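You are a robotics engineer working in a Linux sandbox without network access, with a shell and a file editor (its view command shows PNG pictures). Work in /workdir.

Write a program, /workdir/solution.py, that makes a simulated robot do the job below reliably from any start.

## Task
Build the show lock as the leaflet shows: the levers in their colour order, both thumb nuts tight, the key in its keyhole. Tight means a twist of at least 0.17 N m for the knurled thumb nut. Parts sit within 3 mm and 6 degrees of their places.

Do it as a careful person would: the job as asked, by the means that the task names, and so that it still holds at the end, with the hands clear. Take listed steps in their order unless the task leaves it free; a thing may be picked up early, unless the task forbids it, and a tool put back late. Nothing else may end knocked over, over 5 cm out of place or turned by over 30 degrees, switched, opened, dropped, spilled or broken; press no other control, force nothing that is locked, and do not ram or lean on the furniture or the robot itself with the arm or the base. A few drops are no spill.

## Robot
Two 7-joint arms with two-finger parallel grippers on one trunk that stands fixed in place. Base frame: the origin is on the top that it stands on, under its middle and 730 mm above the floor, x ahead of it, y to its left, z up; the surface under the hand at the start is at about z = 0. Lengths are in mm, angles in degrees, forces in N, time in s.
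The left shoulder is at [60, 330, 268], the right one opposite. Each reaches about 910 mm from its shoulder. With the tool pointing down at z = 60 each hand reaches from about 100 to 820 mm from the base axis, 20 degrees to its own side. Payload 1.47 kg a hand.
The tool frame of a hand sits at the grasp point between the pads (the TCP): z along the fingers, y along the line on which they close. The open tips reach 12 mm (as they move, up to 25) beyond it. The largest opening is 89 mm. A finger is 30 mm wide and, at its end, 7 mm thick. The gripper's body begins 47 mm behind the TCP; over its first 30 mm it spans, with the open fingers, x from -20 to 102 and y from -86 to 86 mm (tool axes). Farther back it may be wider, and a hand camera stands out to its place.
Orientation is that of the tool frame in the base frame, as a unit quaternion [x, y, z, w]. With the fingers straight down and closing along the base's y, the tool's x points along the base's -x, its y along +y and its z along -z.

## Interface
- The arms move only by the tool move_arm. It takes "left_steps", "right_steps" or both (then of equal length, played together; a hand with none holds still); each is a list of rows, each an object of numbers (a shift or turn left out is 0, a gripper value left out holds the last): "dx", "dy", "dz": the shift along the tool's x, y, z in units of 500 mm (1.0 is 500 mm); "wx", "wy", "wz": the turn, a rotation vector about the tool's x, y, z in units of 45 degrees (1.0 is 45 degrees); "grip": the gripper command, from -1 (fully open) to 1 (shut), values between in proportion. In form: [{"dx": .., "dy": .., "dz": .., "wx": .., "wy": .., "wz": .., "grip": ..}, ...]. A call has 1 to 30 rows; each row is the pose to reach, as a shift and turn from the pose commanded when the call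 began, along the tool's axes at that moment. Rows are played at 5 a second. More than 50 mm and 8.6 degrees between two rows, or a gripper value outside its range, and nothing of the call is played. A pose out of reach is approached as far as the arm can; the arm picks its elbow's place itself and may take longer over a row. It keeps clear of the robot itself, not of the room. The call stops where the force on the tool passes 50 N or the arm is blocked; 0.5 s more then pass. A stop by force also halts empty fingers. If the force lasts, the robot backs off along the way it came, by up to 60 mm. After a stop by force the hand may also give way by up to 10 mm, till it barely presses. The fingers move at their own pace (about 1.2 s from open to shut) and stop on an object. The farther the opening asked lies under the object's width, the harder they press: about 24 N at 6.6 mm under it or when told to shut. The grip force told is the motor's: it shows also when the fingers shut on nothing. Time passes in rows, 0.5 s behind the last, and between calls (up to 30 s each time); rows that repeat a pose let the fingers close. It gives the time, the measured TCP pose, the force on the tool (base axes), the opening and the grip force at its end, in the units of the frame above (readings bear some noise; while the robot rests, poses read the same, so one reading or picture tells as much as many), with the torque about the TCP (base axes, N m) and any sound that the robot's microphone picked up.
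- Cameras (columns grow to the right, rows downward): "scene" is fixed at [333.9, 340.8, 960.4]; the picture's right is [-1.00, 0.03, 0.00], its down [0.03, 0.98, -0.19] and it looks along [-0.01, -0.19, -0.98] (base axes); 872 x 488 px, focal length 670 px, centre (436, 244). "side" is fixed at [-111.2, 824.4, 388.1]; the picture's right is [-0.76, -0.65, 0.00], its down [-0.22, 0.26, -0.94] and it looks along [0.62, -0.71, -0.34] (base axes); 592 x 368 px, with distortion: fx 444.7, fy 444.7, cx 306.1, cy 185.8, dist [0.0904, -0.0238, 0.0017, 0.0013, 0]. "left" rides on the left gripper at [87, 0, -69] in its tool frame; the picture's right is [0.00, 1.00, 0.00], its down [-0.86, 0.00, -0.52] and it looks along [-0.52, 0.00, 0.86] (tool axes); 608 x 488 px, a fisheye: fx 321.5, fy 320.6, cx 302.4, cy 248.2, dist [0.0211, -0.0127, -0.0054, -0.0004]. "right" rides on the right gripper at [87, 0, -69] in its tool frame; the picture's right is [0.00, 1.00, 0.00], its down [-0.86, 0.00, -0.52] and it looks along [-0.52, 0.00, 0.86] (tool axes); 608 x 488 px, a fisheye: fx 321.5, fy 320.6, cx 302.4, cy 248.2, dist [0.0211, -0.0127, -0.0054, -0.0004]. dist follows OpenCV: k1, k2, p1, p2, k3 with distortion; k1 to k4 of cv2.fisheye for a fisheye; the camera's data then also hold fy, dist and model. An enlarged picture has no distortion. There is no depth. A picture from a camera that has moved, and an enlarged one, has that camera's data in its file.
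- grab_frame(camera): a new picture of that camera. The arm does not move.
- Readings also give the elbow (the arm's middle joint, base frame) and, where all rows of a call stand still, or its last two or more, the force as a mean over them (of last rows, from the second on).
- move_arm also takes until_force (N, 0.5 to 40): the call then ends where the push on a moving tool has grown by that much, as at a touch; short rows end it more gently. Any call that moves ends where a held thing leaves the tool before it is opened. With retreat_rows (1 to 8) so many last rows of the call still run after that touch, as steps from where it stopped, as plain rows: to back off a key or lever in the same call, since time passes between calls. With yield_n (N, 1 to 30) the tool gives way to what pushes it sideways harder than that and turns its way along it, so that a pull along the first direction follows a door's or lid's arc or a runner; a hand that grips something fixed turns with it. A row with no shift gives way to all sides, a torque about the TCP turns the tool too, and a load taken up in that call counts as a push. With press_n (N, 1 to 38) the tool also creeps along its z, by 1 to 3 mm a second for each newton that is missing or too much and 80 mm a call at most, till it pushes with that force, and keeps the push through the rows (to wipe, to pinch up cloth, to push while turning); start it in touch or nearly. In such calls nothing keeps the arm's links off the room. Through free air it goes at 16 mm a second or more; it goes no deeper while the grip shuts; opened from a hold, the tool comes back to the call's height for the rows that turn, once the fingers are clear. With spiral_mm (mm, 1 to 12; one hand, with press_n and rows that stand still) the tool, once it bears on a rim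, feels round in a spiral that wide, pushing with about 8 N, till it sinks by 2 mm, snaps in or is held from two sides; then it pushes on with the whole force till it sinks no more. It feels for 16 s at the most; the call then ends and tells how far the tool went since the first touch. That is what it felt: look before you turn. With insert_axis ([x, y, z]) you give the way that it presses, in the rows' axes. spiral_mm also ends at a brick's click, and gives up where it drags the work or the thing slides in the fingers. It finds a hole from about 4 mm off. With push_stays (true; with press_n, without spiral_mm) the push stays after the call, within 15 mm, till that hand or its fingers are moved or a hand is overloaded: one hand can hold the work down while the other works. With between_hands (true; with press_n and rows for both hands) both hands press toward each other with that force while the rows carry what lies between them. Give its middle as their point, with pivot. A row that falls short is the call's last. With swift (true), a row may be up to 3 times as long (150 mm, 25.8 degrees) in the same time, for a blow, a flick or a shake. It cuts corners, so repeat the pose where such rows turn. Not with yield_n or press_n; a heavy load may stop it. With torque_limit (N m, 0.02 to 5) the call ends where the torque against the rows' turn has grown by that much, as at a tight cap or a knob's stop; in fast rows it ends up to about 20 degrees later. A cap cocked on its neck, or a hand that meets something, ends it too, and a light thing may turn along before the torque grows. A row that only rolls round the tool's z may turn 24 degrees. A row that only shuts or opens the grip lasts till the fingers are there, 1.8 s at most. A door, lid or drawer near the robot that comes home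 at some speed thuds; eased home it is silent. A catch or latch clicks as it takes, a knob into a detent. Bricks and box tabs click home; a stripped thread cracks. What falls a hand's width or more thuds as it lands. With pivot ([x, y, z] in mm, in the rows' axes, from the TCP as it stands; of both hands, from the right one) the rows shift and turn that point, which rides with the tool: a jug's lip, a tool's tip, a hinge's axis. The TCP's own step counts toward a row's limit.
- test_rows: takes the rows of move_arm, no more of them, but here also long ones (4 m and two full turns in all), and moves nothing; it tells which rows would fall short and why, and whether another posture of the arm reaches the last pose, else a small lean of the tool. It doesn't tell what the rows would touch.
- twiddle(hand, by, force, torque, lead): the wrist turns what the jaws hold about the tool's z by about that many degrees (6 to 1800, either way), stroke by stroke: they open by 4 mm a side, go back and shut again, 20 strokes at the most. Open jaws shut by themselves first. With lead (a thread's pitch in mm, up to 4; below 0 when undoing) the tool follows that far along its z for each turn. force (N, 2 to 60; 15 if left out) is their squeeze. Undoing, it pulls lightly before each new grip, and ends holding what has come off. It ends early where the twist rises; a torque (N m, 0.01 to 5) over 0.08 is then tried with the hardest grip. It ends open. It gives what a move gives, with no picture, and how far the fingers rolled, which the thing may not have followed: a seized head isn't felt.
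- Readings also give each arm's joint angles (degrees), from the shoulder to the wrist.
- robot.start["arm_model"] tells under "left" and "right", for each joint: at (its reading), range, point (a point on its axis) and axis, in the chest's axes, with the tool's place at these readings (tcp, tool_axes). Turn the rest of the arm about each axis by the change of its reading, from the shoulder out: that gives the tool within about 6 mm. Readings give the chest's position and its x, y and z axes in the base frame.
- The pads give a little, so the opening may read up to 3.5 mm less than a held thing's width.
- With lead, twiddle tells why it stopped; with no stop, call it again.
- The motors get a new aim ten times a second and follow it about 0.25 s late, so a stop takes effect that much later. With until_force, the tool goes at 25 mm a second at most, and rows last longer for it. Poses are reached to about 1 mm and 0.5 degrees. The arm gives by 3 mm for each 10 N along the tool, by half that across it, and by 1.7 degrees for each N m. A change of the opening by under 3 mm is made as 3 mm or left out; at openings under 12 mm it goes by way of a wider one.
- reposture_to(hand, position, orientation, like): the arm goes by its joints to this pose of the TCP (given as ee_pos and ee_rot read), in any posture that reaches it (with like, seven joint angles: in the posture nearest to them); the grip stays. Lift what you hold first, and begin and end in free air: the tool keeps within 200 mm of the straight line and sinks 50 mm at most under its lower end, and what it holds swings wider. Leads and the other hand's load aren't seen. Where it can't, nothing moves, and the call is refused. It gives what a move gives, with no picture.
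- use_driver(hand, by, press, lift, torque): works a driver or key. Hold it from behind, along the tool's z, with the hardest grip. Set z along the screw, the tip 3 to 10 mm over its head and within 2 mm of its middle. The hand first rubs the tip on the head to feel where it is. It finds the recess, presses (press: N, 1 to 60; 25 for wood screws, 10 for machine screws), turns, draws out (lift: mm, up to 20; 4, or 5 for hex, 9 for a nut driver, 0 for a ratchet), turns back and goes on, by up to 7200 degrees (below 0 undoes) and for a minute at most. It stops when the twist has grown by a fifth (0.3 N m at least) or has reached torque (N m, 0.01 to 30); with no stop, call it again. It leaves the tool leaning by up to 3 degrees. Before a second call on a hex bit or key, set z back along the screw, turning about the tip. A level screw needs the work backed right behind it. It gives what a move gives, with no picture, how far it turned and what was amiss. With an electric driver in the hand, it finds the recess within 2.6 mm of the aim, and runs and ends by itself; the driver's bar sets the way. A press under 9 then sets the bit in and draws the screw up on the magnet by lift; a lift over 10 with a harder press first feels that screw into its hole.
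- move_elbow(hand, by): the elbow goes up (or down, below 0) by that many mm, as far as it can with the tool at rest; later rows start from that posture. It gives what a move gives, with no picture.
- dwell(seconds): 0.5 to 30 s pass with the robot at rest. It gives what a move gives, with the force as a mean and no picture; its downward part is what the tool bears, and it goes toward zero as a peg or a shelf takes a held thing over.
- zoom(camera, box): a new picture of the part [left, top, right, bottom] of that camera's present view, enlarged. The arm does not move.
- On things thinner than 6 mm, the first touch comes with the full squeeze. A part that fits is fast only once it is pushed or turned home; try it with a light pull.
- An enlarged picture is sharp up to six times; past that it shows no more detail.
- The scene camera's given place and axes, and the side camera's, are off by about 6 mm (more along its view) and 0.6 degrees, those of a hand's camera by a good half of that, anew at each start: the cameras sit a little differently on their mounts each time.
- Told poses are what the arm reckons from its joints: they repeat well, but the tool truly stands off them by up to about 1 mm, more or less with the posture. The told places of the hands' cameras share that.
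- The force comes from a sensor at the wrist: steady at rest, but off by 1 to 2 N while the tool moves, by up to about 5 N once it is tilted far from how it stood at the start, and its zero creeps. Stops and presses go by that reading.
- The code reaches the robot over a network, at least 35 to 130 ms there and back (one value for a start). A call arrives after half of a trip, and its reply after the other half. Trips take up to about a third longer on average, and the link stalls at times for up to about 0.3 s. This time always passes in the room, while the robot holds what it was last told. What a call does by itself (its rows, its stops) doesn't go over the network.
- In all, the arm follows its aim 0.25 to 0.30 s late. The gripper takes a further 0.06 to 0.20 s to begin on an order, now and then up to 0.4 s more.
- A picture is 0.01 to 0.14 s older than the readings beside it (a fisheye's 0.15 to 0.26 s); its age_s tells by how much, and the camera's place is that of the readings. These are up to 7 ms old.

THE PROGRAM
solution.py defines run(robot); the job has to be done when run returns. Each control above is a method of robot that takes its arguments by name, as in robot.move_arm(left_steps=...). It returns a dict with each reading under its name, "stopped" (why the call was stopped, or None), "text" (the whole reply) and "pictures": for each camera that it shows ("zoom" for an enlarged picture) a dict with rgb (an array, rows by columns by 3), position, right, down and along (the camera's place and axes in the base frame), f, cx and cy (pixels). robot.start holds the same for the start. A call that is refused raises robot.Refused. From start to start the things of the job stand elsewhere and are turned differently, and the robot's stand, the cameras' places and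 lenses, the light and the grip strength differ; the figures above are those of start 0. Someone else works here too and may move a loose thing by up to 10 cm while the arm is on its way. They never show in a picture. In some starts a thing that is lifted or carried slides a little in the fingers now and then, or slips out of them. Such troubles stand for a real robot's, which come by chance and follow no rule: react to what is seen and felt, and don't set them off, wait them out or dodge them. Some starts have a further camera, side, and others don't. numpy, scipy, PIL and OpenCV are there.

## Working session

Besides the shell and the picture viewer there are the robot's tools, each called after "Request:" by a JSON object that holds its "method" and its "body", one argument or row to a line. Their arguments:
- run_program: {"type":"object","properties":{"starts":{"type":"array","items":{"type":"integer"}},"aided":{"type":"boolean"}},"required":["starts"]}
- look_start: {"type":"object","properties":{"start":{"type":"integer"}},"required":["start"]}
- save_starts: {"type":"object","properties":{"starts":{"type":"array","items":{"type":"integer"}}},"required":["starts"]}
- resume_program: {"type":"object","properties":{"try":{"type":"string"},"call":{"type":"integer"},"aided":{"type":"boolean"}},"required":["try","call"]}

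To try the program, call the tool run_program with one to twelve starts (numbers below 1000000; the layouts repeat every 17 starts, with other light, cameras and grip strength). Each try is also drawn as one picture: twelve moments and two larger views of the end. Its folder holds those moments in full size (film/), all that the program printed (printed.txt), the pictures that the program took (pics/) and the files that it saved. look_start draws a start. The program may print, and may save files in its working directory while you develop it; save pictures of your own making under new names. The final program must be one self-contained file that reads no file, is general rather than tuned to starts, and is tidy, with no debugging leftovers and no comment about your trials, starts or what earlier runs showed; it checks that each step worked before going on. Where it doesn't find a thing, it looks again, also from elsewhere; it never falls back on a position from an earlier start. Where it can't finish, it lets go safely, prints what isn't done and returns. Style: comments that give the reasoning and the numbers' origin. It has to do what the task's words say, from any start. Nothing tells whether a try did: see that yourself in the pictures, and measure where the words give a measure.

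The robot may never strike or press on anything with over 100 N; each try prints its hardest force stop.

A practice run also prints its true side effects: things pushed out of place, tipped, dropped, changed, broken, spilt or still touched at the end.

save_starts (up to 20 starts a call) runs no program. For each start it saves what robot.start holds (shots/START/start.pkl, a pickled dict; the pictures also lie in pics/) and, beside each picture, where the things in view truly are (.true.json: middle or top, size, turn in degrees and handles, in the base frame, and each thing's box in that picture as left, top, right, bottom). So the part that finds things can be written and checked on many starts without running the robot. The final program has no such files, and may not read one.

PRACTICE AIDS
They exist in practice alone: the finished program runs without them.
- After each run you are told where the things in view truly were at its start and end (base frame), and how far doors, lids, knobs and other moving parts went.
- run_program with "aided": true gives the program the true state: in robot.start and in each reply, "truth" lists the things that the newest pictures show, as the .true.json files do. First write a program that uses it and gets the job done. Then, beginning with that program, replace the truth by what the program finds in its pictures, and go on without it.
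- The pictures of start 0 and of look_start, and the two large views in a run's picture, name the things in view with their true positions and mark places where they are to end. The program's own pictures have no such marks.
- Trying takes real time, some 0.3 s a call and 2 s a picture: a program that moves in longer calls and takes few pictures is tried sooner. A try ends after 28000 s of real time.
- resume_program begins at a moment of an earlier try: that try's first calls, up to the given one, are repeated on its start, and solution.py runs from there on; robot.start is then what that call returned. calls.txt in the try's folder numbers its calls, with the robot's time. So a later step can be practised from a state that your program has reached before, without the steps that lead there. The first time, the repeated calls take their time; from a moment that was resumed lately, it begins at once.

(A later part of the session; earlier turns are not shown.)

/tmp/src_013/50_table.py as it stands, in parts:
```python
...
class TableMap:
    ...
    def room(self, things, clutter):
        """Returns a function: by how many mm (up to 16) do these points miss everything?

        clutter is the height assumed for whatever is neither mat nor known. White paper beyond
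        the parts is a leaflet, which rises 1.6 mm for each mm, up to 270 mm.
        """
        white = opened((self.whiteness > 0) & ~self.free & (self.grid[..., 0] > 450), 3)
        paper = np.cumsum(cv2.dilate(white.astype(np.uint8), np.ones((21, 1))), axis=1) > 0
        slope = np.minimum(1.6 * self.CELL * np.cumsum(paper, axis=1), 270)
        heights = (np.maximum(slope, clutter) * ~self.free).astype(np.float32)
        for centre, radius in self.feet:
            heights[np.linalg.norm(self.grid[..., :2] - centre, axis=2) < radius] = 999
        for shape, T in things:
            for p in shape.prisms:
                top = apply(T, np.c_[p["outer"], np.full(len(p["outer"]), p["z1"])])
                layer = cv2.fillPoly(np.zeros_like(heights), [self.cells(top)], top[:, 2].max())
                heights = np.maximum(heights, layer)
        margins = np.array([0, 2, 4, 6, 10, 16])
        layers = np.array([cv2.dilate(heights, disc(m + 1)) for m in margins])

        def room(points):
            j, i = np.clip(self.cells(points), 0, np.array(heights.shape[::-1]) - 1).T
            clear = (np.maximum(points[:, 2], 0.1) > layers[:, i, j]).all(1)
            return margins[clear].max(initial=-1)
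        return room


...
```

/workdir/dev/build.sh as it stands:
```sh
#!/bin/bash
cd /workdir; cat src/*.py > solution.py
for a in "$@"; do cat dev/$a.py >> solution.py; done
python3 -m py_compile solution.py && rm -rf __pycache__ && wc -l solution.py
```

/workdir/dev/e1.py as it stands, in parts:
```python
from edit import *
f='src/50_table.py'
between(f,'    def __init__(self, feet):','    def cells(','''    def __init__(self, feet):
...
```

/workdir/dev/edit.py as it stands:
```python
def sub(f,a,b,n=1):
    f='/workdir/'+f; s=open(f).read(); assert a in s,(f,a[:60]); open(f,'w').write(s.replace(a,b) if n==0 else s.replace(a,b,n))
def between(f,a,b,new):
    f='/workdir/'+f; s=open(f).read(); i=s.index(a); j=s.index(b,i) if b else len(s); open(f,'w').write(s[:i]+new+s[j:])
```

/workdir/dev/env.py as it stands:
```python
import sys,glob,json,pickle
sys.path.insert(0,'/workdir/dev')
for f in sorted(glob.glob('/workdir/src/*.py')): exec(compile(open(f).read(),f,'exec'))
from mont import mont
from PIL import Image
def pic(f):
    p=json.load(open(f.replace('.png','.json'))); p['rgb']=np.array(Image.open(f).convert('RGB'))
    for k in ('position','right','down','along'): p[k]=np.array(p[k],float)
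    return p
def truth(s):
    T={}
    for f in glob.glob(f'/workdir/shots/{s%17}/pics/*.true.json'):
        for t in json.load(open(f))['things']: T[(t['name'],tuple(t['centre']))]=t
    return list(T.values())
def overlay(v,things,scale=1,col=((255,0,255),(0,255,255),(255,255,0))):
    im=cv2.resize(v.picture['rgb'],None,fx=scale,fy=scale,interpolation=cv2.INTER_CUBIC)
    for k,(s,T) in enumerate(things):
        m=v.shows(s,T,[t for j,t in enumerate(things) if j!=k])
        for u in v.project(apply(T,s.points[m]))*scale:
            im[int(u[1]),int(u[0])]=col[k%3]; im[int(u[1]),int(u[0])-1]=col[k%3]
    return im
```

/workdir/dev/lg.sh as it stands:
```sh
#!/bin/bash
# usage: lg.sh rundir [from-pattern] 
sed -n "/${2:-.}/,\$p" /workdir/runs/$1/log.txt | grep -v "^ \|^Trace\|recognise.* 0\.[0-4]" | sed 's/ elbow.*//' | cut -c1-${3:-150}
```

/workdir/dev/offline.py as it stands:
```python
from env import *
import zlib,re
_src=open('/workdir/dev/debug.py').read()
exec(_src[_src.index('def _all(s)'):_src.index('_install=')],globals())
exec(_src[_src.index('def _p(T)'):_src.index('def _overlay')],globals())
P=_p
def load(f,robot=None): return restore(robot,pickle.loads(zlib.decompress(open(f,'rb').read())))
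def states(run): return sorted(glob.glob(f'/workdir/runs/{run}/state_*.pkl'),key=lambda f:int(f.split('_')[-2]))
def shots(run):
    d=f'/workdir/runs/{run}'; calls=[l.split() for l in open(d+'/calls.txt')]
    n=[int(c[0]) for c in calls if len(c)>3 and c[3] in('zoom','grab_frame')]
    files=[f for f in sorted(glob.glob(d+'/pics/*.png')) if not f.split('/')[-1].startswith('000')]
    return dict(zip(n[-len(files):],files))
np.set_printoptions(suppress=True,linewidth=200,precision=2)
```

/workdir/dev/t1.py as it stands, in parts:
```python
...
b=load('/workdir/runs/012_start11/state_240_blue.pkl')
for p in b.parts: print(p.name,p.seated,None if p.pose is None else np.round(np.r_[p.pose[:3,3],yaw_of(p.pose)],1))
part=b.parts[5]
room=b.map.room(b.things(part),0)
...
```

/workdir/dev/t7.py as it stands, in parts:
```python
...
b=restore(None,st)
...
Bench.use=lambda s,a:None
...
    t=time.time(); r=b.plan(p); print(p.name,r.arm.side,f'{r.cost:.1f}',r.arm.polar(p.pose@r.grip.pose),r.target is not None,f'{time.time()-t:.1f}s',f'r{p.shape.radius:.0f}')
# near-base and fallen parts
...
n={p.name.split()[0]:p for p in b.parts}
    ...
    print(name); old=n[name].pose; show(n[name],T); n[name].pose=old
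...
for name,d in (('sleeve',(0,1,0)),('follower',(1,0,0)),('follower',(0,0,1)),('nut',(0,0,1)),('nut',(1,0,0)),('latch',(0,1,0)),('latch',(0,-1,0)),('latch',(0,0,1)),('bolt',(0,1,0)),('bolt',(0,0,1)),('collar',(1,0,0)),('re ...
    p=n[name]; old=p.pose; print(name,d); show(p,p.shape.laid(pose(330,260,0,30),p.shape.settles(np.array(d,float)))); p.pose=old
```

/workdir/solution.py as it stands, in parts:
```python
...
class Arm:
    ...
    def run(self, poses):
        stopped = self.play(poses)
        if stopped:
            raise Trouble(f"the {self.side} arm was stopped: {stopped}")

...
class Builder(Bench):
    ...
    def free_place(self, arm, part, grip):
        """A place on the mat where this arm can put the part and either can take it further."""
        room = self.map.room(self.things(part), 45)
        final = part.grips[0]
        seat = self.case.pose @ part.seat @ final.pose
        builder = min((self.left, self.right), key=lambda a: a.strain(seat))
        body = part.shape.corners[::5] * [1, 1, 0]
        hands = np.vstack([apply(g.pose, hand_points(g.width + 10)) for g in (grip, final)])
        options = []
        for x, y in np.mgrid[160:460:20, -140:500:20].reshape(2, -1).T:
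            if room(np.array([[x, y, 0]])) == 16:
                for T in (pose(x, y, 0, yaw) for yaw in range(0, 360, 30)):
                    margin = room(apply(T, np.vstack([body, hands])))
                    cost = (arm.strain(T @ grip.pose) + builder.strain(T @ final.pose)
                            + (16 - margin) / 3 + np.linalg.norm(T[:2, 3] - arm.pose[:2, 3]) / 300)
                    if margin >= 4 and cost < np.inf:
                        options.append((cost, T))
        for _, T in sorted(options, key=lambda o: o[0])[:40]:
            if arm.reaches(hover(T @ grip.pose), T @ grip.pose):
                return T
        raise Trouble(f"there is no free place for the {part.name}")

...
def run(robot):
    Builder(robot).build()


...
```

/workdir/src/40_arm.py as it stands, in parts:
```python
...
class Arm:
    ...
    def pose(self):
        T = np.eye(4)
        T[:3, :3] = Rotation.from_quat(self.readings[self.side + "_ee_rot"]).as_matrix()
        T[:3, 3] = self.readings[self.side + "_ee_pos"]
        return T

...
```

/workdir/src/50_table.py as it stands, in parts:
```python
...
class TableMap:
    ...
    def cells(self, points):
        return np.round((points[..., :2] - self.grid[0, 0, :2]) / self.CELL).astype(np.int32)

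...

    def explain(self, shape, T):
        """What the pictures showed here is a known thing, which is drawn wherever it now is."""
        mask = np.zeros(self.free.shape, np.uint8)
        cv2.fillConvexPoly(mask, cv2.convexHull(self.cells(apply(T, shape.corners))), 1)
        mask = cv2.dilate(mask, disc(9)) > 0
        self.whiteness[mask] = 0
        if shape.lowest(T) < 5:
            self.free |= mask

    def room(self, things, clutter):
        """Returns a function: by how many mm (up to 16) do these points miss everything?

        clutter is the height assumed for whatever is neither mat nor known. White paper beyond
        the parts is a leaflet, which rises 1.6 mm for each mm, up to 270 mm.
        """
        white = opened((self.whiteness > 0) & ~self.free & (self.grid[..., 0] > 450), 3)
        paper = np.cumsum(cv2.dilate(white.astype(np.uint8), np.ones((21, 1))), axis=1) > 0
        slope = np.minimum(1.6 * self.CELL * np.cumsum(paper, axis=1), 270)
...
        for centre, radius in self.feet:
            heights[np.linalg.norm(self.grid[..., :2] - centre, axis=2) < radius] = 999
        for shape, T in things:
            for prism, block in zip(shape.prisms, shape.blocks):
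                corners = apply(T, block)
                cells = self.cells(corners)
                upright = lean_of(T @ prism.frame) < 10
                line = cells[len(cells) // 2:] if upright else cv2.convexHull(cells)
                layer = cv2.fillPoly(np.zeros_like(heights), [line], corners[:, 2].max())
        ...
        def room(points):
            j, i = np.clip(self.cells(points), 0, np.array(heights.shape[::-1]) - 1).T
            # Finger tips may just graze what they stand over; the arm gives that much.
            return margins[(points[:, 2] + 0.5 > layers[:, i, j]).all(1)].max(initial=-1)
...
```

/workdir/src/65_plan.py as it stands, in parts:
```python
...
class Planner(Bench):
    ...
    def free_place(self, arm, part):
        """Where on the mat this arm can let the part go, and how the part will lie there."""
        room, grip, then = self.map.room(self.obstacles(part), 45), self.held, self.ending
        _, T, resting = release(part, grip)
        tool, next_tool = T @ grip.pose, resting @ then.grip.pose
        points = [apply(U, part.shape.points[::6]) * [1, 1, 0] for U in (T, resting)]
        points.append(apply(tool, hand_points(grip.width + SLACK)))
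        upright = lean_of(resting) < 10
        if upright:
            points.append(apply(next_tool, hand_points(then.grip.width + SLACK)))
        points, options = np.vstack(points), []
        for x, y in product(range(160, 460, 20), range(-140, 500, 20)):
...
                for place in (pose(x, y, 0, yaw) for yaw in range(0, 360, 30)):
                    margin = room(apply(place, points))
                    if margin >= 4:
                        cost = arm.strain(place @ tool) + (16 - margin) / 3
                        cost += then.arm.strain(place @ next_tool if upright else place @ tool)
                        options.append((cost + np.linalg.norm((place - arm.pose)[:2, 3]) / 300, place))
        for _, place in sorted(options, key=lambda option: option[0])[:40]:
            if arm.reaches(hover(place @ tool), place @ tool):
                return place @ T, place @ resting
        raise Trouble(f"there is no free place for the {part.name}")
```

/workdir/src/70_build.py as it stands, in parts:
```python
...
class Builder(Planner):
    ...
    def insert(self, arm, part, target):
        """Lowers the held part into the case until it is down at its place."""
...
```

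View /tmp/m.png

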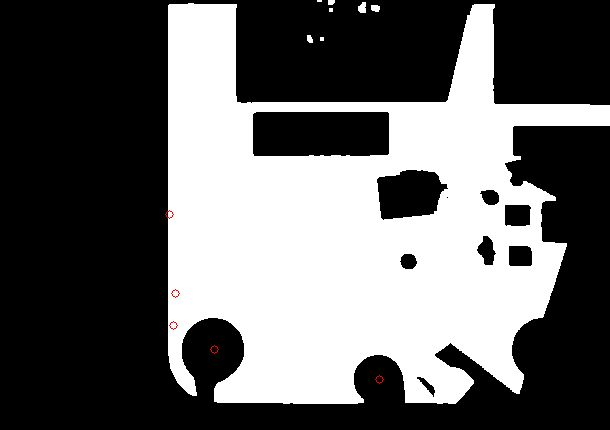

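```bash
cd /workdir; python3 - <<'EOF'
import sys; sys.path.insert(0,'/workdir/dev')
from edit import *
sub('src/50_table.py','''        heights = (np.maximum(slope, clutter) * ~self.free).astype(np.float32)
''','''        # To the left of the last of the mat, the table has ended.
        table = np.cumsum(self.free[::-1], axis=0)[::-1] > 0
        heights = (np.maximum(slope, clutter) * (table & ~self.free)).astype(np.float32)
''')
sub('src/50_table.py','''    def explain(self, shape, T):''','''    def on_mat(self, points):
        j, i = np.clip(self.cells(points), 0, np.array(self.free.shape[::-1]) - 1).T
        return self.free[i, j].all()

    def explain(self, shape, T):''')
sub('src/65_plan.py','''            if room(np.array([[x, y, 0]])) == 16:
''','''            if room(np.array([[x, y, 0]])) == 16 and self.map.on_mat(np.array([[x, y + 90, 0]])):
''')
sub('dev/t7.py',"pose(330,420,0,30)","pose(330,260,0,30)")
sub('dev/t7.py',"for name,d in (","n['latch'].pose=None; n['bolt'].pose=None\nfor name,d in (")
sub('dev/t7.py',"for p in b.parts:\n    t=time","for p in b.parts[:0]:\n    t=time")
EOF
cd dev; python3 t7.py
```

```text
nut
    nut (109.0,411.0,0.0 y0.0 l0.0) left cost 9.4 w23 [ 59.  98.  30.   1.   0. -35.   0.] -> [-70. 476.  30. 130.  -0. -35.   0.] drop -0.0 (220.0,-120.0,0.0 y-0.0 l0.0) (220.0,-120.0,0.0 y0.0 l0.0) 0.6s
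    nut (220.0,-120.0,0.0 y0.0 l0.0) direct
nut
    nut (125.0,261.0,0.0 y0.0 l0.0) left cost 12.2 w23 [-47.  94.  30.   7.  -0. -25.  -0.] -> [-66. 492.  30.   6.  -0. -25.  -0.] drop -0.0 (260.0,-120.0,0.0 y-20.0 l0.0) (260.0,-120.0,0.0 y-20.0 l0.0) 0.8s
    nut (260.0,-120.0,0.0 y-20.0 l0.0) direct
latch
    latch bar (171.0,409.0,0.0 y-160.0 l0.0) left cost 5.5 w13.4 [ 38. 116.  30. -18.  -0. -25.  -0.] -> [-65. 498.  30.   5.  -0. -25.  -0.] drop -0.0 (280.0,-140.0,0.0 y120.0 l0.0) (280.0,-140.0,0.0 y120.0 l0.0) 0.5s
    latch bar (280.0,-140.0,0.0 y120.0 l0.0) direct
bolt
    bolt (180.0,330.0,0.0 y180.0 l0.0) left cost 9.0 w21.6 [  0.  99.  30.   0.  -0. -25.  -0.] -> [-73. 481.  30.  43.   0. -25.   0.] drop -0.0 (219.9,-140.0,0.0 y150.0 l0.0) (220.1,-140.0,0.3 y150.0 l0.9) 0.5s
    bolt (220.1,-140.0,0.3 y150.0 l0.9) direct
follower
    follower (150.0,390.0,0.0 y0.0 l0.0) left cost 2.5 w13.6 [ 33. 115.  44. -13.   0. -25.   0.] -> [-73. 454.  44. -77.  -0. -25.  -0.] drop -0.0 (200.0,-100.0,0.0 y-170.0 l0.0) (200.0,-100.0,0.0 y-170.0 l0.0) 1.0s
    follower (200.0,-100.0,0.0 y-170.0 l0.0) direct
sleeve
    sleeve (150.0,390.0,0.0 y40.0 l0.0) left cost 2.5 w15 [ 34. 115.  33.   6.   0. -25.   0.] -> [-73. 390.  33. -77.  -0. -25.  -0.] drop -0.0 (179.9,-39.8,0.0 y-150.0 l0.0) (179.9,-39.8,0.0 y-150.0 l0.0) 1.4s
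    sleeve (179.9,-39.8,0.0 y-150.0 l0.0) direct
sleeve (0, 1, 0)
    sleeve (335.0,249.9,7.5 y26.3 l90.0) left cost 9.2 w15 [-17. 291.  28. 134.   0.  55.   0.] -> [-58. 375.  30.  92.  -0. -35.  -0.] drop 0.0 (240.2,0.1,23.0 y-60.0 l180.0) (240.2,0.1,23.0 y-60.0 l180.0) 0.7s
    sleeve (240.2,0.1,0.0 y120.0 l0.0) direct
follower (1, 0, 0)
    follower (316.7,251.2,9.5 y-56.4 l90.0) left cost 31.3 w13.6 [-11. 295.  26.  45.  -0.   0.   0.] -> [-63. 484.  26.  63.   0.   0.  -0.] drop 0.0 (244.0,-100.0,9.5 y-90.0 l90.0) (244.0,-100.0,9.5 y-90.0 l90.0) 0.7s
    follower (244.0,-100.0,9.5 y-90.0 l90.0) left cost 31.4 w13.6 [-63. 484.  26.  63.   0.   0.  -0.] -> [-63. 484.  26.  63.  -0.   0.  -0.] drop 0.0 (244.0,-100.0,9.5 y-90.0 l90.0) (244.0,-100.0,9.5 y-90.0 l90.0) 0.7s
    follower (244.0,-100.0,9.5 y-90.0 l90.0) left cost 31.4 w13.6 [-63. 484.  26.  63.   0.   0.  -0.] -> [-63. 484.  26.  63.   0.   0.   0.] drop 0.0 (244.0,-100.0,9.5 y-90.0 l90.0) (244.0,-100.0,9.5 y-90.0 l90.0) 0.7s
    follower (244.0,-100.0,9.5 y-90.0 l90.0) left cost 31.4 w13.6 [-63. 484.  26.  63.   0.   0.  -0.] -> [-63. 484.  26.  63.   0.   0.  -0.] drop -0.0 (244.0,-100.0,9.5 y-90.0 l90.0) (244.0,-100.0,9.5 y-90.0 l90.0) 0.7s
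follower (0, 0, 1)
    follower (330.0,260.1,32.0 y-30.0 l179.8) no arm can get at the follower
nut (0, 0, 1)
    nut (330.0,260.0,13.0 y-30.0 l179.8) left cost 62.7 w23 [-15. 279.  26.  -5.   0.  -0.   0.] -> [-65. 474.  26.   5.   0.   0.  -0.] drop 0.0 (260.0,-100.0,13.0 y-70.0 l179.8) (260.0,-100.0,13.0 y-70.0 l180.0) 1.0s
    nut (260.0,-100.0,13.0 y-70.0 l180.0) left cost 62.7 w23 [-65. 474.  26.   5.   0.  -0.   0.] -> [-65. 474.  26.   5.  -0.   0.  -0.] drop 0.0 (260.0,-100.0,13.0 y-70.0 l180.0) (260.0,-100.0,13.0 y-70.0 l180.0) 0.9s
    nut (260.0,-100.0,13.0 y-70.0 l180.0) left cost 62.7 w23 [-65. 474.  26.   5.  -0.  -0.  -0.] -> [-65. 474.  26.   5.  -0.   0.  -0.] drop 0.0 (260.0,-100.0,13.0 y-70.0 l180.0) (260.0,-100.0,13.0 y-70.0 l180.0) 0.9s
    nut (260.0,-100.0,13.0 y-70.0 l180.0) left cost 62.7 w23 [-65. 474.  26.   5.  -0.   0.   0.] -> [-65. 474.  26.   5.  -0.   0.  -0.] drop 0.0 (260.0,-100.0,13.0 y-70.0 l180.0) (260.0,-100.0,13.0 y-70.0 l180.0) 0.9s
nut (1, 0, 0)
    nut (324.6,256.4,11.5 y-56.3 l90.0) left cost 8.2 w23 [-13. 287.  28.  46.  -0.  -0.  -0.] -> [-68. 508.  29.  68.   0.  55.   0.] drop 0.0 (256.3,-140.0,4.0 y-4.5 l35.0) (260.0,-140.0,0.0 y-3.7 l0.0) 0.7s
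    nut (260.0,-140.0,0.0 y-3.7 l0.0) direct
latch (0, 1, 0)
    latch bar (335.1,251.4,6.4 y30.7 l90.0) left cost 7.4 w27.9 [ -7. 297.  30. 128.  -0. -25.  -0.] -> [-79. 421.  30. -41.   0.  55.  -0.] drop 0.0 (160.9,-118.5,1.1 y149.3 l10.0) (160.0,-120.0,0.0 y149.3 l0.0) 0.5s
    latch bar (160.0,-120.0,0.0 y149.3 l0.0) direct
latch (0, -1, 0)
    latch bar (325.1,268.7,6.4 y29.3 l90.0) left cost 11.6 w27.9 [-12. 317.  26. -49.   0.   0.  -0.] -> [-67. 484.  36.   7.   0.  55.  -0.] drop -0.0 (217.1,-135.0,3.7 y30.6 l35.0) (220.0,-140.0,0.0 y30.7 l0.0) 0.5s
    latch bar (220.0,-140.0,0.0 y30.7 l0.0) direct
latch (0, 0, 1)
    latch bar (331.4,260.8,16.1 y-150.0 l170.8) left cost 28.8 w13.4 [-21. 253.  29.  51.   0.  55.   0.] -> [-65. 475.  90.  65.  -0. -35.  -0.] drop -0.0 (249.9,-100.0,50.3 y-0.0 l80.8) (240.0,-100.0,0.0 y-0.0 l0.0) 0.6s
    latch bar (240.0,-100.0,0.0 y-0.0 l0.0) direct
bolt (0, 1, 0)
    bolt (335.4,250.7,10.8 y30.0 l90.0) left cost 8.7 w37.4 [ -7. 297.  26. 127.   0.   0.   0.] -> [-72. 468.  36. -18.   0.  55.   0.] drop -0.0 (239.9,-113.8,5.7 y180.0 l35.0) (240.1,-120.0,0.3 y-179.7 l0.9) 0.6s
    bolt (240.1,-120.0,0.3 y-179.7 l0.9) direct
bolt (0, 0, 1)
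    bolt (329.7,259.8,21.5 y-150.0 l179.0) left cost 35.3 w21.6 [-19. 260.  30.  49.   0. -35.   0.] -> [ -76.  485.   28. -104.   -0.   55.    0.] drop 0.0 (170.7,-140.0,55.8 y-180.0 l89.0) (170.8,-140.0,55.9 y83.2 l90.0) 0.5s
    bolt (170.8,-140.0,55.9 y83.2 l90.0) left cost 6.0 w21.6 [ -80.  478.   36. -100.   -0.  -25.   -0.] -> [ -71.  477.   32. -109.    0.   55.   -0.] drop 0.0 (241.8,-120.0,9.1 y180.0 l10.0) (240.1,-120.0,0.3 y180.0 l0.9) 0.8s
    bolt (240.1,-120.0,0.3 y180.0 l0.9) direct
collar (1, 0, 0)
    collar (327.9,258.6,7.5 y-56.3 l90.0) left cost 11.2 w15 [-13. 286.  26.  47.  -0.  -0.  -0.] -> [-69. 481.  27.  69.   0.  55.  -0.] drop 1.9 (238.6,-120.0,5.9 y-4.5 l35.0) (240.0,-120.0,-0.4 y-3.7 l0.0) 0.7s
    collar (240.0,-120.0,-0.4 y-3.7 l0.0) direct
red (0, 0, 1)
    red lever (330.0,259.8,3.1 y-30.0 l179.8) left cost 64.2 w30 [-15. 289.  26. -15.  -0.  -0.  -0.] -> [-66. 503.  26.   6.  -0.  -0.  -0.] drop -0.0 (260.1,-120.2,3.1 y-60.0 l179.8) (260.1,-120.2,3.0 y-60.0 l180.0) 0.6s
    red lever (260.1,-120.2,3.0 y-60.0 l180.0) left cost 64.2 w30 [-66. 503.  26.   6.  -0.   0.   0.] -> [-66. 503.  26.   6.   0.   0.  -0.] drop 0.0 (260.1,-120.2,3.0 y-60.0 l180.0) (260.1,-120.2,3.0 y-60.0 l180.0) 0.6s
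    red lever (260.1,-120.2,3.0 y-60.0 l180.0) left cost 64.2 w30 [-66. 503.  26.   6.  -0.   0.  -0.] -> [-66. 503.  26.   6.   0.   0.  -0.] drop 0.0 (260.1,-120.2,3.0 y-60.0 l180.0) (260.1,-120.2,3.0 y-60.0 l180.0) 0.6s
    red lever (260.1,-120.2,3.0 y-60.0 l180.0) left cost 64.2 w30 [-66. 503.  26.   6.  -0.  -0.  -0.] -> [-66. 503.  26.   6.   0.   0.  -0.] drop -0.0 (260.1,-120.2,3.0 y-60.0 l180.0) (260.1,-120.2,3.0 y-60.0 l180.0) 0.6s
red (0, 0, -1)
    red lever (330.0,260.0,0.0 y30.0 l0.0) direct
```

```bash
cd /workdir; sed -i 's|cost = arm.strain(place @ tool) + (16 - margin) / 3|cost = arm.strain(place @ tool) + (16 - margin) / 8|' src/65_plan.py
dev/build.sh debug; python3 -m pyflakes solution.py 2>/dev/null | head
```

```text
1796 solution.py
```

Request:
{"method": "run_program", "body": {
  "starts": [1,3,7,2,8,14],
  "aided": true
}}

```text
start 1: the program ran to its end; ended at 318 s after 203 calls; force stops 0; side effects: none; picture: runs/014_start1/film.png
truly, at the start (base frame, mm): show lock case middle [277.0, 305.0, 31.0], turned 165.0 degrees; lock bolt middle [345.0, 472.0, 10.0], turned 1.0 degrees; red lock lever middle [473.0, 362.0, 20.0], turned -7.0 degrees; blue lock lever middle [461.0, 259.0, 20.0], turned -7.0 degrees; gold lock lever middle [449.0, 155.0, 20.0], turned -7.0 degrees; green lock lever middle [467.0, 310.0, 20.0], turned -7.0 degrees; purple lock lever middle [455.0, 207.0, 20.0], turned -7.0 degrees; pivot collar middle [175.0, 168.0, 21.0], turned -77.0 degrees; latch bar middle [233.0, 413.0, 10.0], turned 0.0 degrees; handle follower middle [109.0, 139.0, 16.0], turned -165.0 degrees; keyway sleeve middle [245.0, -12.0, 12.0], turned 129.0 degrees; clear lock cover middle [403.0, 64.0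, 22.0], turned 84.0 degrees; show lock key middle [455.0, 454.0, 45.0], turned -82.0 degrees; knurled thumb nut middle [109.0, 411.0, 7.0], turned 8.0 degrees; knurled thumb nut middle [410.0, 528.0, 7.0], turned -134.0 degrees; key block middle [452.0, 453.0, 15.0], turned -82.0 degrees
truly, at the end (base frame, mm): show lock case middle [277.0, 305.0, 31.0], turned 165.0 degrees; lock bolt middle [345.0, 472.0, 10.0], turned 1.0 degrees; red lock lever middle [473.0, 362.0, 20.0], turned -7.0 degrees; blue lock lever middle [461.0, 259.0, 20.0], turned -7.0 degrees; gold lock lever middle [449.0, 155.0, 20.0], turned -7.0 degrees; green lock lever middle [467.0, 310.0, 20.0], turned -7.0 degrees; purple lock lever middle [455.0, 207.0, 20.0], turned -7.0 degrees; pivot collar middle [175.0, 168.0, 21.0], turned -77.0 degrees; latch bar middle [232.0, 284.0, 33.0], turned 165.0 degrees; handle follower middle [109.0, 139.0, 16.0], turned -165.0 degrees; keyway sleeve middle [245.0, -12.0, 12.0], turned 129.0 degrees; clear lock cover middle [403.0, 64.0, 22.0], turned 84.0 degrees; show lock key middle [455.0, 454.0, 45.0], turned -82.0 degrees; knurled thumb nut middle [109.0, 411.0, 7.0], turned 8.0 degrees; knurled thumb nut middle [410.0, 528.0, 7.0], turned -134.0 degrees; collar rest middle [175.0, 168.0, 9.0], turned -77.0 degrees
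Another attempt is needed: the fingers met something above the latch bar.
Another attempt is needed: the fingers met something above the latch bar.
Another attempt is needed: the fingers met something above the latch bar.
Another attempt is needed: the fingers met something above the latch bar.
Another attempt is needed: the fingers met something above the latch bar.
Another attempt is needed: the fingers met something above the latch bar.
Another attempt is needed: the fingers met something above the latch bar.
Another attempt is needed: the fingers met something above the latch bar.
Another attempt is needed: the fingers met something above the latch bar.
^^
  File "solution.py", line 1696, in assemble
    self.persist(self.install, part)
    ~~~~~~~~~~~~^^^^^^^^^^^^^^^^^^^^
  File "solution.py", line 1679, in persist
    raise Trouble(f"{ATTEMPTS} attempts at the {part.name} have failed")
<run_path>.Trouble: 10 attempts at the latch bar have failed

real 220 s, cpu 21

start 3: the program ran to its end; ended at 1122 s after 550 calls; force stops 0; side effects: none; picture: runs/014_start3/film.png
truly, at the start (base frame, mm): show lock case middle [220.0, 153.0, 31.0], turned -7.0 degrees; lock bolt middle [212.0, 304.0, 10.0], turned -3.0 degrees; red lock lever middle [478.0, 265.0, 20.0], turned 0.0 degrees; blue lock lever middle [478.0, 161.0, 20.0], turned 0.0 degrees; gold lock lever middle [478.0, 57.0, 20.0], turned 0.0 degrees; green lock lever middle [478.0, 213.0, 20.0], turned 0.0 degrees; purple lock lever middle [478.0, 109.0, 20.0], turned 0.0 degrees; pivot collar middle [250.0, 21.0, 21.0], turned -88.0 degrees; latch bar middle [328.0, 395.0, 10.0], turned 69.0 degrees; handle follower middle [236.0, -110.0, 16.0], turned -118.0 degrees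; keyway sleeve middle [209.0, 48.0, 12.0], turned 95.0 degrees; clear lock cover middle [358.0, -59.0, 30.0], turned -88.0 degrees; show lock key middle [480.0, 363.0, 45.0], turned -109.0 degrees; knurled thumb nut middle [386.0, 425.0, 7.0], turned -146.0 degrees; knurled thumb nut middle [381.0, 178.0, 7.0], turned 17.0 degrees; key block middle [477.0, 364.0, 15.0], turned -109.0 degrees
truly, at the end (base frame, mm): show lock case middle [221.0, 153.0, 31.0], turned -8.0 degrees; lock bolt middle [243.0, 152.0, 33.0], turned -8.0 degrees; red lock lever middle [219.0, 155.0, 28.0], turned -8.0 degrees; blue lock lever middle [220.0, 155.0, 30.0], turned -8.0 degrees; gold lock lever middle [220.0, 155.0, 34.0], turned -8.0 degrees; green lock lever middle [220.0, 155.0, 37.0], turned -8.0 degrees; purple lock lever middle [219.0, 155.0, 40.0], turned -8.0 degrees; pivot collar middle [199.0, 157.0, 44.0], turned -80.0 degrees; latch bar middle [249.0, 182.0, 33.0], turned -9.0 degrees; handle follower middle [179.0, 184.0, 39.0], turned -7.0 degrees; keyway sleeve middle [219.0, 126.0, 35.0], turned -8.0 degrees; clear lock cover middle [221.0, 152.0, 59.0], turned -8.0 degrees; show lock key middle [219.0, 122.0, 62.0], turned -8.0 degrees; knurled thumb nut middle [273.0, 165.0, 58.0], turned 127.0 degrees; knurled thumb nut middle [167.0, 128.0, 58.0], turned -55.0 degrees; uncut steel key middle [474.0, -492.0, 19.0], turned -90.0 degrees
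real 1961 s, cpu 50

start 7: the program ran to its end; ended at 151 s after 101 calls; force stops 0; side effects: none; picture: runs/014_start7/film.png
truly, at the start (base frame, mm): show lock case middle [173.0, 157.0, 31.0], turned 99.0 degrees; lock bolt middle [208.0, 308.0, 10.0], turned 8.0 degrees; red lock lever middle [489.0, 260.0, 20.0], turned -1.0 degrees; blue lock lever middle [487.0, 156.0, 20.0], turned -1.0 degrees; gold lock lever middle [485.0, 52.0, 20.0], turned -1.0 degrees; green lock lever middle [488.0, 208.0, 20.0], turned -1.0 degrees; purple lock lever middle [486.0, 104.0, 20.0], turned -1.0 degrees; pivot collar middle [263.0, -2.0, 21.0], turned -101.0 degrees; latch bar middle [203.0, 416.0, 10.0], turned -53.0 degrees; handle follower middle [403.0, 297.0, 16.0], turned 124.0 degrees; keyway sleeve middle [206.0, -72.0, 12.0], turned 57.0 degrees; clear lock cover middle [379.0, 37.0, 27.0], turned 94.0 degrees; show lock key middle [436.0, 388.0, 45.0], turned -115.0 degrees; knurled thumb nut middle [411.0, 149.0, 7.0], turned 134.0 degrees; knurled thumb nut middle [369.0, 390.0, 7.0], turned -81.0 degrees; cover rest middle [350.0, -8.0, 9.0], turned -89.0 degrees
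truly, at the end (base frame, mm): show lock case middle [173.0, 157.0, 31.0], turned 99.0 degrees; lock bolt middle [208.0, 308.0, 10.0], turned 8.0 degrees; red lock lever middle [489.0, 260.0, 20.0], turned -1.0 degrees; blue lock lever middle [487.0, 156.0, 20.0], turned -1.0 degrees; gold lock lever middle [485.0, 52.0, 20.0], turned -1.0 degrees; green lock lever middle [488.0, 208.0, 20.0], turned -1.0 degrees; purple lock lever middle [486.0, 104.0, 20.0], turned -1.0 degrees; pivot collar middle [263.0, -2.0, 21.0], turned -101.0 degrees; latch bar middle [203.0, 416.0, 10.0], turned -53.0 degrees; handle follower middle [403.0, 297.0, 16.0], turned 124.0 degrees; keyway sleeve middle [206.0, -72.0, 12.0], turned 57.0 degrees; clear lock cover middle [379.0, 37.0, 27.0], turned 94.0 degrees; show lock key middle [436.0, 388.0, 45.0], turned -115.0 degrees; knurled thumb nut middle [411.0, 149.0, 7.0], turned 134.0 degrees; knurled thumb nut middle [369.0, 390.0, 7.0], turned -81.0 degrees; collar rest middle [263.0, -2.0, 9.0], turned -101.0 degrees
Another attempt is needed: no arm can reach the place of the latch bar.
Another attempt is needed: no arm can reach the place of the latch bar.
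Another attempt is needed: no arm can reach the place of the latch bar.
Another attempt is needed: no arm can reach the place of the latch bar.
Another attempt is needed: no arm can reach the place of the latch bar.
Another attempt is needed: no arm can reach the place of the latch bar.
Another attempt is needed: no arm can reach the place of the latch bar.
Another attempt is needed: no arm can reach the place of the latch bar.
Another attempt is needed: no arm can reach the place of the latch bar.
Another attempt is needed: no arm can reach the place of the latch bar.
^^
  File "solution.py", line 1696, in assemble
    self.persist(self.install, part)
    ~~~~~~~~~~~~^^^^^^^^^^^^^^^^^^^^
  File "solution.py", line 1679, in persist
    raise Trouble(f"{ATTEMPTS} attempts at the {part.name} have failed")
<run_path>.Trouble: 10 attempts at the latch bar have failed

real 124 s, cpu 20

start 2: the program ran to its end; ended at 1485 s after 999 calls; force stops 0; side effects: none; picture: runs/014_start2/film.png
truly, at the start (base frame, mm): show lock case middle [327.0, 168.0, 31.0], turned -92.0 degrees; lock bolt middle [281.0, 314.0, 10.0], turned -19.0 degrees; red lock lever middle [472.0, 271.0, 20.0], turned 0.0 degrees; blue lock lever middle [472.0, 167.0, 20.0], turned 0.0 degrees; gold lock lever middle [473.0, 64.0, 20.0], turned -2.0 degrees; green lock lever middle [472.0, 219.0, 20.0], turned 0.0 degrees; purple lock lever middle [472.0, 115.0, 20.0], turned 0.0 degrees; pivot collar middle [269.0, 35.0, 21.0], turned -58.0 degrees; latch bar middle [171.0, 409.0, 10.0], turned 41.0 degrees; handle follower middle [146.0, 153.0, 16.0], turned 40.0 degrees; keyway sleeve middle [223.0, 138.0, 12.0], turned -17.0 degrees; clear lock cover middle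 [432.0, -19.0, 25.0], turned -71.0 degrees; show lock key middle [485.0, 351.0, 45.0], turned -88.0 degrees; knurled thumb nut middle [460.0, 432.0, 7.0], turned 80.0 degrees; knurled thumb nut middle [356.0, 401.0, 7.0], turned 48.0 degrees; cover rest middle [369.0, -18.0, 9.0], turned -90.0 degrees
truly, at the end (base frame, mm): show lock case middle [327.0, 168.0, 31.0], turned -92.0 degrees; lock bolt middle [328.0, 147.0, 33.0], turned -92.0 degrees; red lock lever middle [472.0, 271.0, 20.0], turned 0.0 degrees; blue lock lever middle [472.0, 167.0, 20.0], turned 0.0 degrees; gold lock lever middle [473.0, 64.0, 20.0], turned -2.0 degrees; green lock lever middle [472.0, 219.0, 20.0], turned 0.0 degrees; purple lock lever middle [472.0, 115.0, 20.0], turned 0.0 degrees; pivot collar middle [269.0, 35.0, 21.0], turned -58.0 degrees; latch bar middle [360.0, 142.0, 33.0], turned -93.0 degrees; handle follower middle [218.0, 228.0, 9.0], turned -77.0 degrees; keyway sleeve middle [300.0, 167.0, 35.0], turned -93.0 degrees; clear lock cover middle [432.0, -19.0, 25.0], turned -71.0 degrees; show lock key middle [485.0, 351.0, 45.0], turned -88.0 degrees; knurled thumb nut middle [460.0, 432.0, 7.0], turned 80.0 degrees; knurled thumb nut middle [356.0, 401.0, 7.0], turned 48.0 degrees; black ball knob middle [369.0, -161.0, 22.0], turned 90.0 degrees
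Another attempt is needed: the part has slipped out of the fingers.
Another attempt is needed: the follower is nowhere to be seen.
Another attempt is needed: the follower is nowhere to be seen.
Another attempt is needed: the follower is nowhere to be seen.
Another attempt is needed: the follower is nowhere to be seen.
Another attempt is needed: the follower is nowhere to be seen.
Another attempt is needed: the follower is nowhere to be seen.
Another attempt is needed: the follower is nowhere to be seen.
Another attempt is needed: the follower is nowhere to be seen.
Another attempt is needed: the follower is nowhere to be seen.
~^^
  File "solution.py", line 1696, in assemble
    self.persist(self.install, part)
    ~~~~~~~~~~~~^^^^^^^^^^^^^^^^^^^^
  File "solution.py", line 1679, in persist
    raise Trouble(f"{ATTEMPTS} attempts at the {part.name} have failed")
<run_path>.Trouble: 10 attempts at the follower have failed

real 1079 s, cpu 69

start 8: the program ran to its end; ended at 1274 s after 1325 calls; force stops 0; side effects: ll nut1 is still touched; picture: runs/014_start8/film.png
truly, at the start (base frame, mm): show lock case middle [276.0, 131.0, 31.0], turned -90.0 degrees; lock bolt middle [233.0, 252.0, 10.0], turned -1.0 degrees; red lock lever middle [428.0, 215.0, 20.0], turned 0.0 degrees; blue lock lever middle [428.0, 111.0, 20.0], turned 0.0 degrees; gold lock lever middle [428.0, 7.0, 20.0], turned 0.0 degrees; green lock lever middle [428.0, 163.0, 20.0], turned 0.0 degrees; purple lock lever middle [428.0, 59.0, 20.0], turned 0.0 degrees; pivot collar middle [265.0, 2.0, 21.0], turned -93.0 degrees; latch bar middle [276.0, 338.0, 10.0], turned -53.0 degrees; handle follower middle [143.0, 2.0, 16.0], turned -38.0 degrees; keyway sleeve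 middle [128.0, 118.0, 12.0], turned 14.0 degrees; clear lock cover middle [197.0, -130.0, 21.0], turned 3.0 degrees; show lock key middle [378.0, 307.0, 45.0], turned -71.0 degrees; knurled thumb nut middle [533.0, 332.0, 7.0], turned 58.0 degrees; knurled thumb nut middle [125.0, 261.0, 7.0], turned 74.0 degrees; show lock leaflet middle [596.0, 72.0, 133.0], turned -88.0 degrees
truly, at the end (base frame, mm): show lock case middle [276.0, 131.0, 31.0], turned -90.0 degrees; lock bolt middle [279.0, 110.0, 33.0], turned -90.0 degrees; red lock lever middle [278.0, 132.0, 28.0], turned -90.0 degrees; blue lock lever middle [278.0, 133.0, 31.0], turned -89.0 degrees; gold lock lever middle [279.0, 132.0, 34.0], turned -90.0 degrees; green lock lever middle [278.0, 132.0, 37.0], turned -91.0 degrees; purple lock lever middle [278.0, 132.0, 40.0], turned -90.0 degrees; pivot collar middle [279.0, 154.0, 44.0], turned -81.0 degrees; latch bar middle [309.0, 106.0, 33.0], turned -91.0 degrees; handle follower middle [302.0, 176.0, 39.0], turned -90.0 degrees; keyway sleeve middle [250.0, 130.0, 35.0], turned -91.0 degrees; clear lock cover middle [276.0, 131.0, 59.0], turned -90.0 degrees; show lock key middle [378.0, 307.0, 45.0], turned -71.0 degrees; knurled thumb nut middle [533.0, 332.0, 7.0], turned 58.0 degrees; knurled thumb nut middle [125.0, 261.0, 12.0], turned 75.0 degrees; key block middle [376.0, 306.0, 15.0], turned -71.0 degrees
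Another attempt is needed: the fingers do not hold the latch bar as they should.
Another attempt is needed: the right camera could not be calibrated on the case.
Another attempt is needed: the follower has slid too far in the fingers.
Another attempt is needed: the follower does not go in.
Another attempt is needed: the follower does not go in.
Another attempt is needed: the follower does not go in.
Another attempt is needed: the follower does not go in.
Another attempt is needed: there is no free place for the nut.
Another attempt is needed: there is no free place for the nut.
Another attempt is needed: there is no free place for the nut.
Another attempt is needed: there is no free place for the nut.
Another attempt is needed: there is no free place for the nut.
Another attempt is needed: there is no free place for the nut.
Another attempt is needed: there is no free place for the nut.
Another attempt is needed: there is no free place for the nut.
Another attempt is needed: there is no free place for the nut.
Another attempt is needed: there is no free place for the nut.
~~~~~~^^
  File "solution.py", line 1696, in assemble
    self.persist(self.install, part)
    ~~~~~~~~~~~~^^^^^^^^^^^^^^^^^^^^
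  File "solution.py", line 1679, in persist
    raise Trouble(f"{ATTEMPTS} attempts at the {part.name} have failed")
<run_path>.Trouble: 10 attempts at the nut have failed

real 1576 s, cpu 88

start 14: the program ran to its end; ended at 973 s after 666 calls; force stops 0; side effects: ll latch is still touched; picture: runs/014_start14/film.png
truly, at the start (base frame, mm): show lock case middle [349.0, 191.0, 31.0], turned -91.0 degrees; lock bolt middle [175.0, 236.0, 10.0], turned -14.0 degrees; red lock lever middle [474.0, 277.0, 20.0], turned 0.0 degrees; blue lock lever middle [473.0, 173.0, 20.0], turned 0.0 degrees; gold lock lever middle [472.0, 69.0, 20.0], turned 0.0 degrees; green lock lever middle [473.0, 225.0, 20.0], turned 0.0 degrees; purple lock lever middle [473.0, 121.0, 20.0], turned 0.0 degrees; pivot collar middle [309.0, 66.0, 21.0], turned -89.0 degrees; latch bar middle [226.0, 334.0, 10.0], turned -34.0 degrees; handle follower middle [161.0, 129.0, 16.0], turned -175.0 degrees; keyway sleeve middle [482.0, -10.0, 12.0], turned -59.0 degrees; clear lock cover middle [337.0, -79.0, 26.0], turned 176.0 degrees; show lock key middle [367.0, 378.0, 45.0], turned -77.0 degrees; knurled thumb nut middle [137.0, 380.0, 7.0], turned -56.0 degrees; knurled thumb nut middle [526.0, 349.0, 7.0], turned 168.0 degrees; show lock leaflet middle [638.0, 74.0, 133.0], turned -91.0 degrees
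truly, at the end (base frame, mm): show lock case middle [349.0, 191.0, 31.0], turned -91.0 degrees; lock bolt middle [175.0, 236.0, 10.0], turned -14.0 degrees; red lock lever middle [474.0, 277.0, 20.0], turned 0.0 degrees; blue lock lever middle [473.0, 173.0, 20.0], turned 0.0 degrees; gold lock lever middle [472.0, 69.0, 20.0], turned 0.0 degrees; green lock lever middle [473.0, 225.0, 20.0], turned 0.0 degrees; purple lock lever middle [473.0, 121.0, 20.0], turned 0.0 degrees; pivot collar middle [309.0, 66.0, 21.0], turned -89.0 degrees; latch bar middle [381.0, 152.0, 147.0], turned -91.0 degrees; handle follower middle [161.0, 129.0, 16.0], turned -175.0 degrees; keyway sleeve middle [482.0, -10.0, 12.0], turned -59.0 degrees; clear lock cover middle [337.0, -79.0, 26.0], turned 176.0 degrees; show lock key middle [367.0, 378.0, 45.0], turned -77.0 degrees; knurled thumb nut middle [137.0, 380.0, 7.0], turned -56.0 degrees; knurled thumb nut middle [526.0, 349.0, 7.0], turned 168.0 degrees; collar rest middle [309.0, 66.0, 9.0], turned -89.0 degrees
Another attempt is needed: the latch bar does not go in.
Another attempt is needed: the fingers do not hold the latch bar as they should.
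Another attempt is needed: the latch bar does not go in.
Another attempt is needed: the latch bar has slid too far in the fingers.
Another attempt is needed: the latch bar has slid too far in the fingers.
Another attempt is needed: the latch bar has slid too far in the fingers.
Another attempt is needed: the latch bar does not go in.
Another attempt is needed: the latch bar does not go in.
Another attempt is needed: the latch bar does not go in.
^^
  File "solution.py", line 1696, in assemble
    self.persist(self.install, part)
    ~~~~~~~~~~~~^^^^^^^^^^^^^^^^^^^^
  File "solution.py", line 1679, in persist
    raise Trouble(f"{ATTEMPTS} attempts at the {part.name} have failed")
<run_path>.Trouble: 10 attempts at the latch bar have failed

real 852 s, cpu 55
```

```bash
cd /workdir; mkdir -p keep/src_014; cp src/*.py keep/src_014/
dev/lg.sh 014_start1 "=== latch" 230 | head -48; echo ......; dev/lg.sh 014_start7 "calibrate left" 200 | grep -v "recognise\|travel left" | head -30
```

```text
[156s c97] plan === latch bar (233.1,412.6,-0.1 y-0.2 l0.2) left cost 7.1 pick [ 22. 220.  26. -22.  -0.   0.   0.] RELAY w13.4
[168s c100] travel left [ 22. 221. 142. -22.] J [ 23. -66. -45. 168. -42.  75.  14.]
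[169s c102]   fit LATCH 1.00 (233.7,412.9,-0.2 y-0.2 l0.1)
[174s c104] feel left 0.52 off [-0.39  0.08  0.53  0.41  0.26  0.04] F [0.4, 0.8, 0.1]
[175s c105] settle [-0.29 -0.12 -0.37 -0.05  0.04  0.04]
[177s c107]   fit LATCH 1.00 (233.8,412.8,-0.1 y-0.0 l0.4)
[177s c107] look_at_held latch bar change [ 0.12 -0.07 -0.04 -0.23 -0.14 -0.13] gap 14.1
[180s c109] free_place (240.0,180.0,0.0 y-90.0 l0.0)(240.0,180.0,0.0 y-90.0 l0.0)
[186s c110] travel left [-45. 254. 140. -45.] J [ 81. -47. -37. 164. -31.  60. -20.]
[192s c112]    move_arm {'until_force': 4.0} | stopped in row 12 (left hand): TOUCH line, as far along as the tool got [240.1, 148.7, 26.0] F [0.3, 1.1, 0.6] M [-0.15, 0.05, 0.0] gap 14.1
[192s c112] feel left 1.42 off [-0.13  0.35  1.41  0.06  0.19 -0.07] F [0.3, 1.1, 0.6]
[204s c116] travel left [ 55. 400. 330. -45.] J [ 32. -47. -59. 113. -38.  95. -10.]
[204s c118] plan === latch bar (240.0,180.0,0.0 y-90.0 l0.0) right cost 3.5 pick [ 69. 500.  28.  21.  -0.   0.   0.] place [ 78. 639.  51. -94.]
[219s c121] travel right [ 69. 501. 145.  21.] J [109.  15. -43. 117.  13.  52. -30.]
[220s c123]   fit LATCH 0.90 (239.9,180.6,-0.4 y-90.3 l0.1)
[225s c125] feel left 0.06 off [-0.02  0.28  0.06  0.34  0.04  0.14] F [0.2, 0.3, -0.1]
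[227s c127] settle [-0.11 -0.11 -0.34 -0.15 -0.12  0.14]
[229s c129]   fit LATCH 0.93 (240.2,180.4,-0.6 y-90.3 l0.2)
[229s c129] look_at_held latch bar change [-0.22  0.2   0.17 -0.09 -0.09 -0.02] gap 14.1
[238s c131] travel right [ 78. 638. 144. -94.] J [111.  49. -51.  76.  37.  72.  74.]
[239s c133]   fit LATCH 0.97 (231.0,283.8,115.7 y164.7 l0.2)
[239s c133] look_at_held latch bar change [ 0.   -0.14  0.08  0.05 -0.29  0.02] gap 14.1
[239s c134]   fit CASE 0.99 (277.1,305.4,-0.3 y164.6 l0.1)
[243s c136] feel left -0.44 off [-0.69 -0.54 -0.42  0.06  0.07 -0.03] F [0.4, 0.5, -0.8]
[244s c138]   fit LATCH 1.00 (232.2,283.0,49.5 y164.7 l0.1)
[244s c138] look_at_held latch bar change [-0.1   0.16 -0.2   0.05  0.06 -0.02] gap 14.1
[244s c139]   fit CASE 0.95 (277.0,305.3,-0.2 y164.6 l0.0)
[249s c143] settle [ 0.18  0.58 -0.04  0.03  0.18  0.12]
[251s c144]    move_arm {'until_force': 4} | stopped in row 6 (right hand): TOUCH line, as far along as the tool got [190.6, 295.2, 72.2] F [0.0, 0.2, -1.0] M [-0.02, 0.0, 0.0] gap 14.1
[251s c144] feel left 22.26 off [-0.5  -0.19 22.26  0.11 -0.02 -0.11] F [0.0, 0.2, -1.0]
[254s c145] feel left 0.66 off [ 0.5  -0.03  0.67  0.   -0.   -0.  ] F [-0.1, 0.2, -0.1]
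[261s c149] travel right [ 78. 639. 165. -94.] J [110.  47. -50.  74.  35.  74.  76.]
[262s c151] feel left 109.88 off [-25.22  -1.75 106.93  -0.16  -0.32   0.14] F [0.0, 0.4, 0.0]
[262s c151] install TROUBLE the fingers met something above the latch bar
[269s c156] travel right [ 79. 639. 165. -94.] J [110.  47. -50.  74.  35.  74.  76.]
[270s c158] feel left 110.70 off [-25.42  -1.69 107.73  -0.16  -0.32   0.14] F [0.2, 0.1, -0.2]
[270s c158] install TROUBLE the fingers met something above the latch bar
[275s c162] travel right [ 79. 639. 165. -94.] J [110.  47. -50.  74.  35.  74.  76.]
[277s c164] feel left 110.61 off [-25.42  -1.69 107.63  -0.16  -0.32   0.14] F [0.3, 0.4, -0.1]
[277s c164] install TROUBLE the fingers met something above the latch bar
[281s c168] travel right [ 79. 639. 165. -94.] J [110.  47. -50.  74.  35.  74.  76.]
[283s c170] feel left 110.51 off [-25.42  -1.69 107.53  -0.16  -0.32   0.14] F [-0.1, 0.4, -0.1]
[283s c170] install TROUBLE the fingers met something above the latch bar
[288s c174] travel right [ 79. 639. 165. -94.] J [110.  47. -50.  74.  35.  74.  76.]
[289s c176] feel left 110.41 off [-25.42  -1.69 107.43  -0.16  -0.32   0.14] F [0.0, 0.4, 0.0]
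[289s c176] install TROUBLE the fingers met something above the latch bar
[295s c181] travel right [ 79. 639. 166. -94.] J [110.  47. -50.  74.  35.  74.  76.]
[296s c183] feel left 110.98 off [-25.35  -1.81 108.03  -0.16  -0.32   0.14] F [0.1, 0.0, -0.2]
......
[77s c48] calibrate left fix [-1.95 -0.52  0.44 -0.06  0.44 -0.34] case (174.0,156.8,0.0 y99.0 l0.2)
[134s c91] plan TROUBLE no arm can reach the place of the latch bar
[136s c92] plan TROUBLE no arm can reach the place of the latch bar
[138s c93] plan TROUBLE no arm can reach the place of the latch bar
[140s c94] plan TROUBLE no arm can reach the place of the latch bar
[141s c95] plan TROUBLE no arm can reach the place of the latch bar
[143s c96] plan TROUBLE no arm can reach the place of the latch bar
[145s c97] plan TROUBLE no arm can reach the place of the latch bar
[146s c98] plan TROUBLE no arm can reach the place of the latch bar
[148s c99] plan TROUBLE no arm can reach the place of the latch bar
[150s c100] plan TROUBLE no arm can reach the place of the latch bar
[151s c101] Traceback (most recent call last):
<run_path>.Trouble: 10 attempts at the latch bar have failed
```

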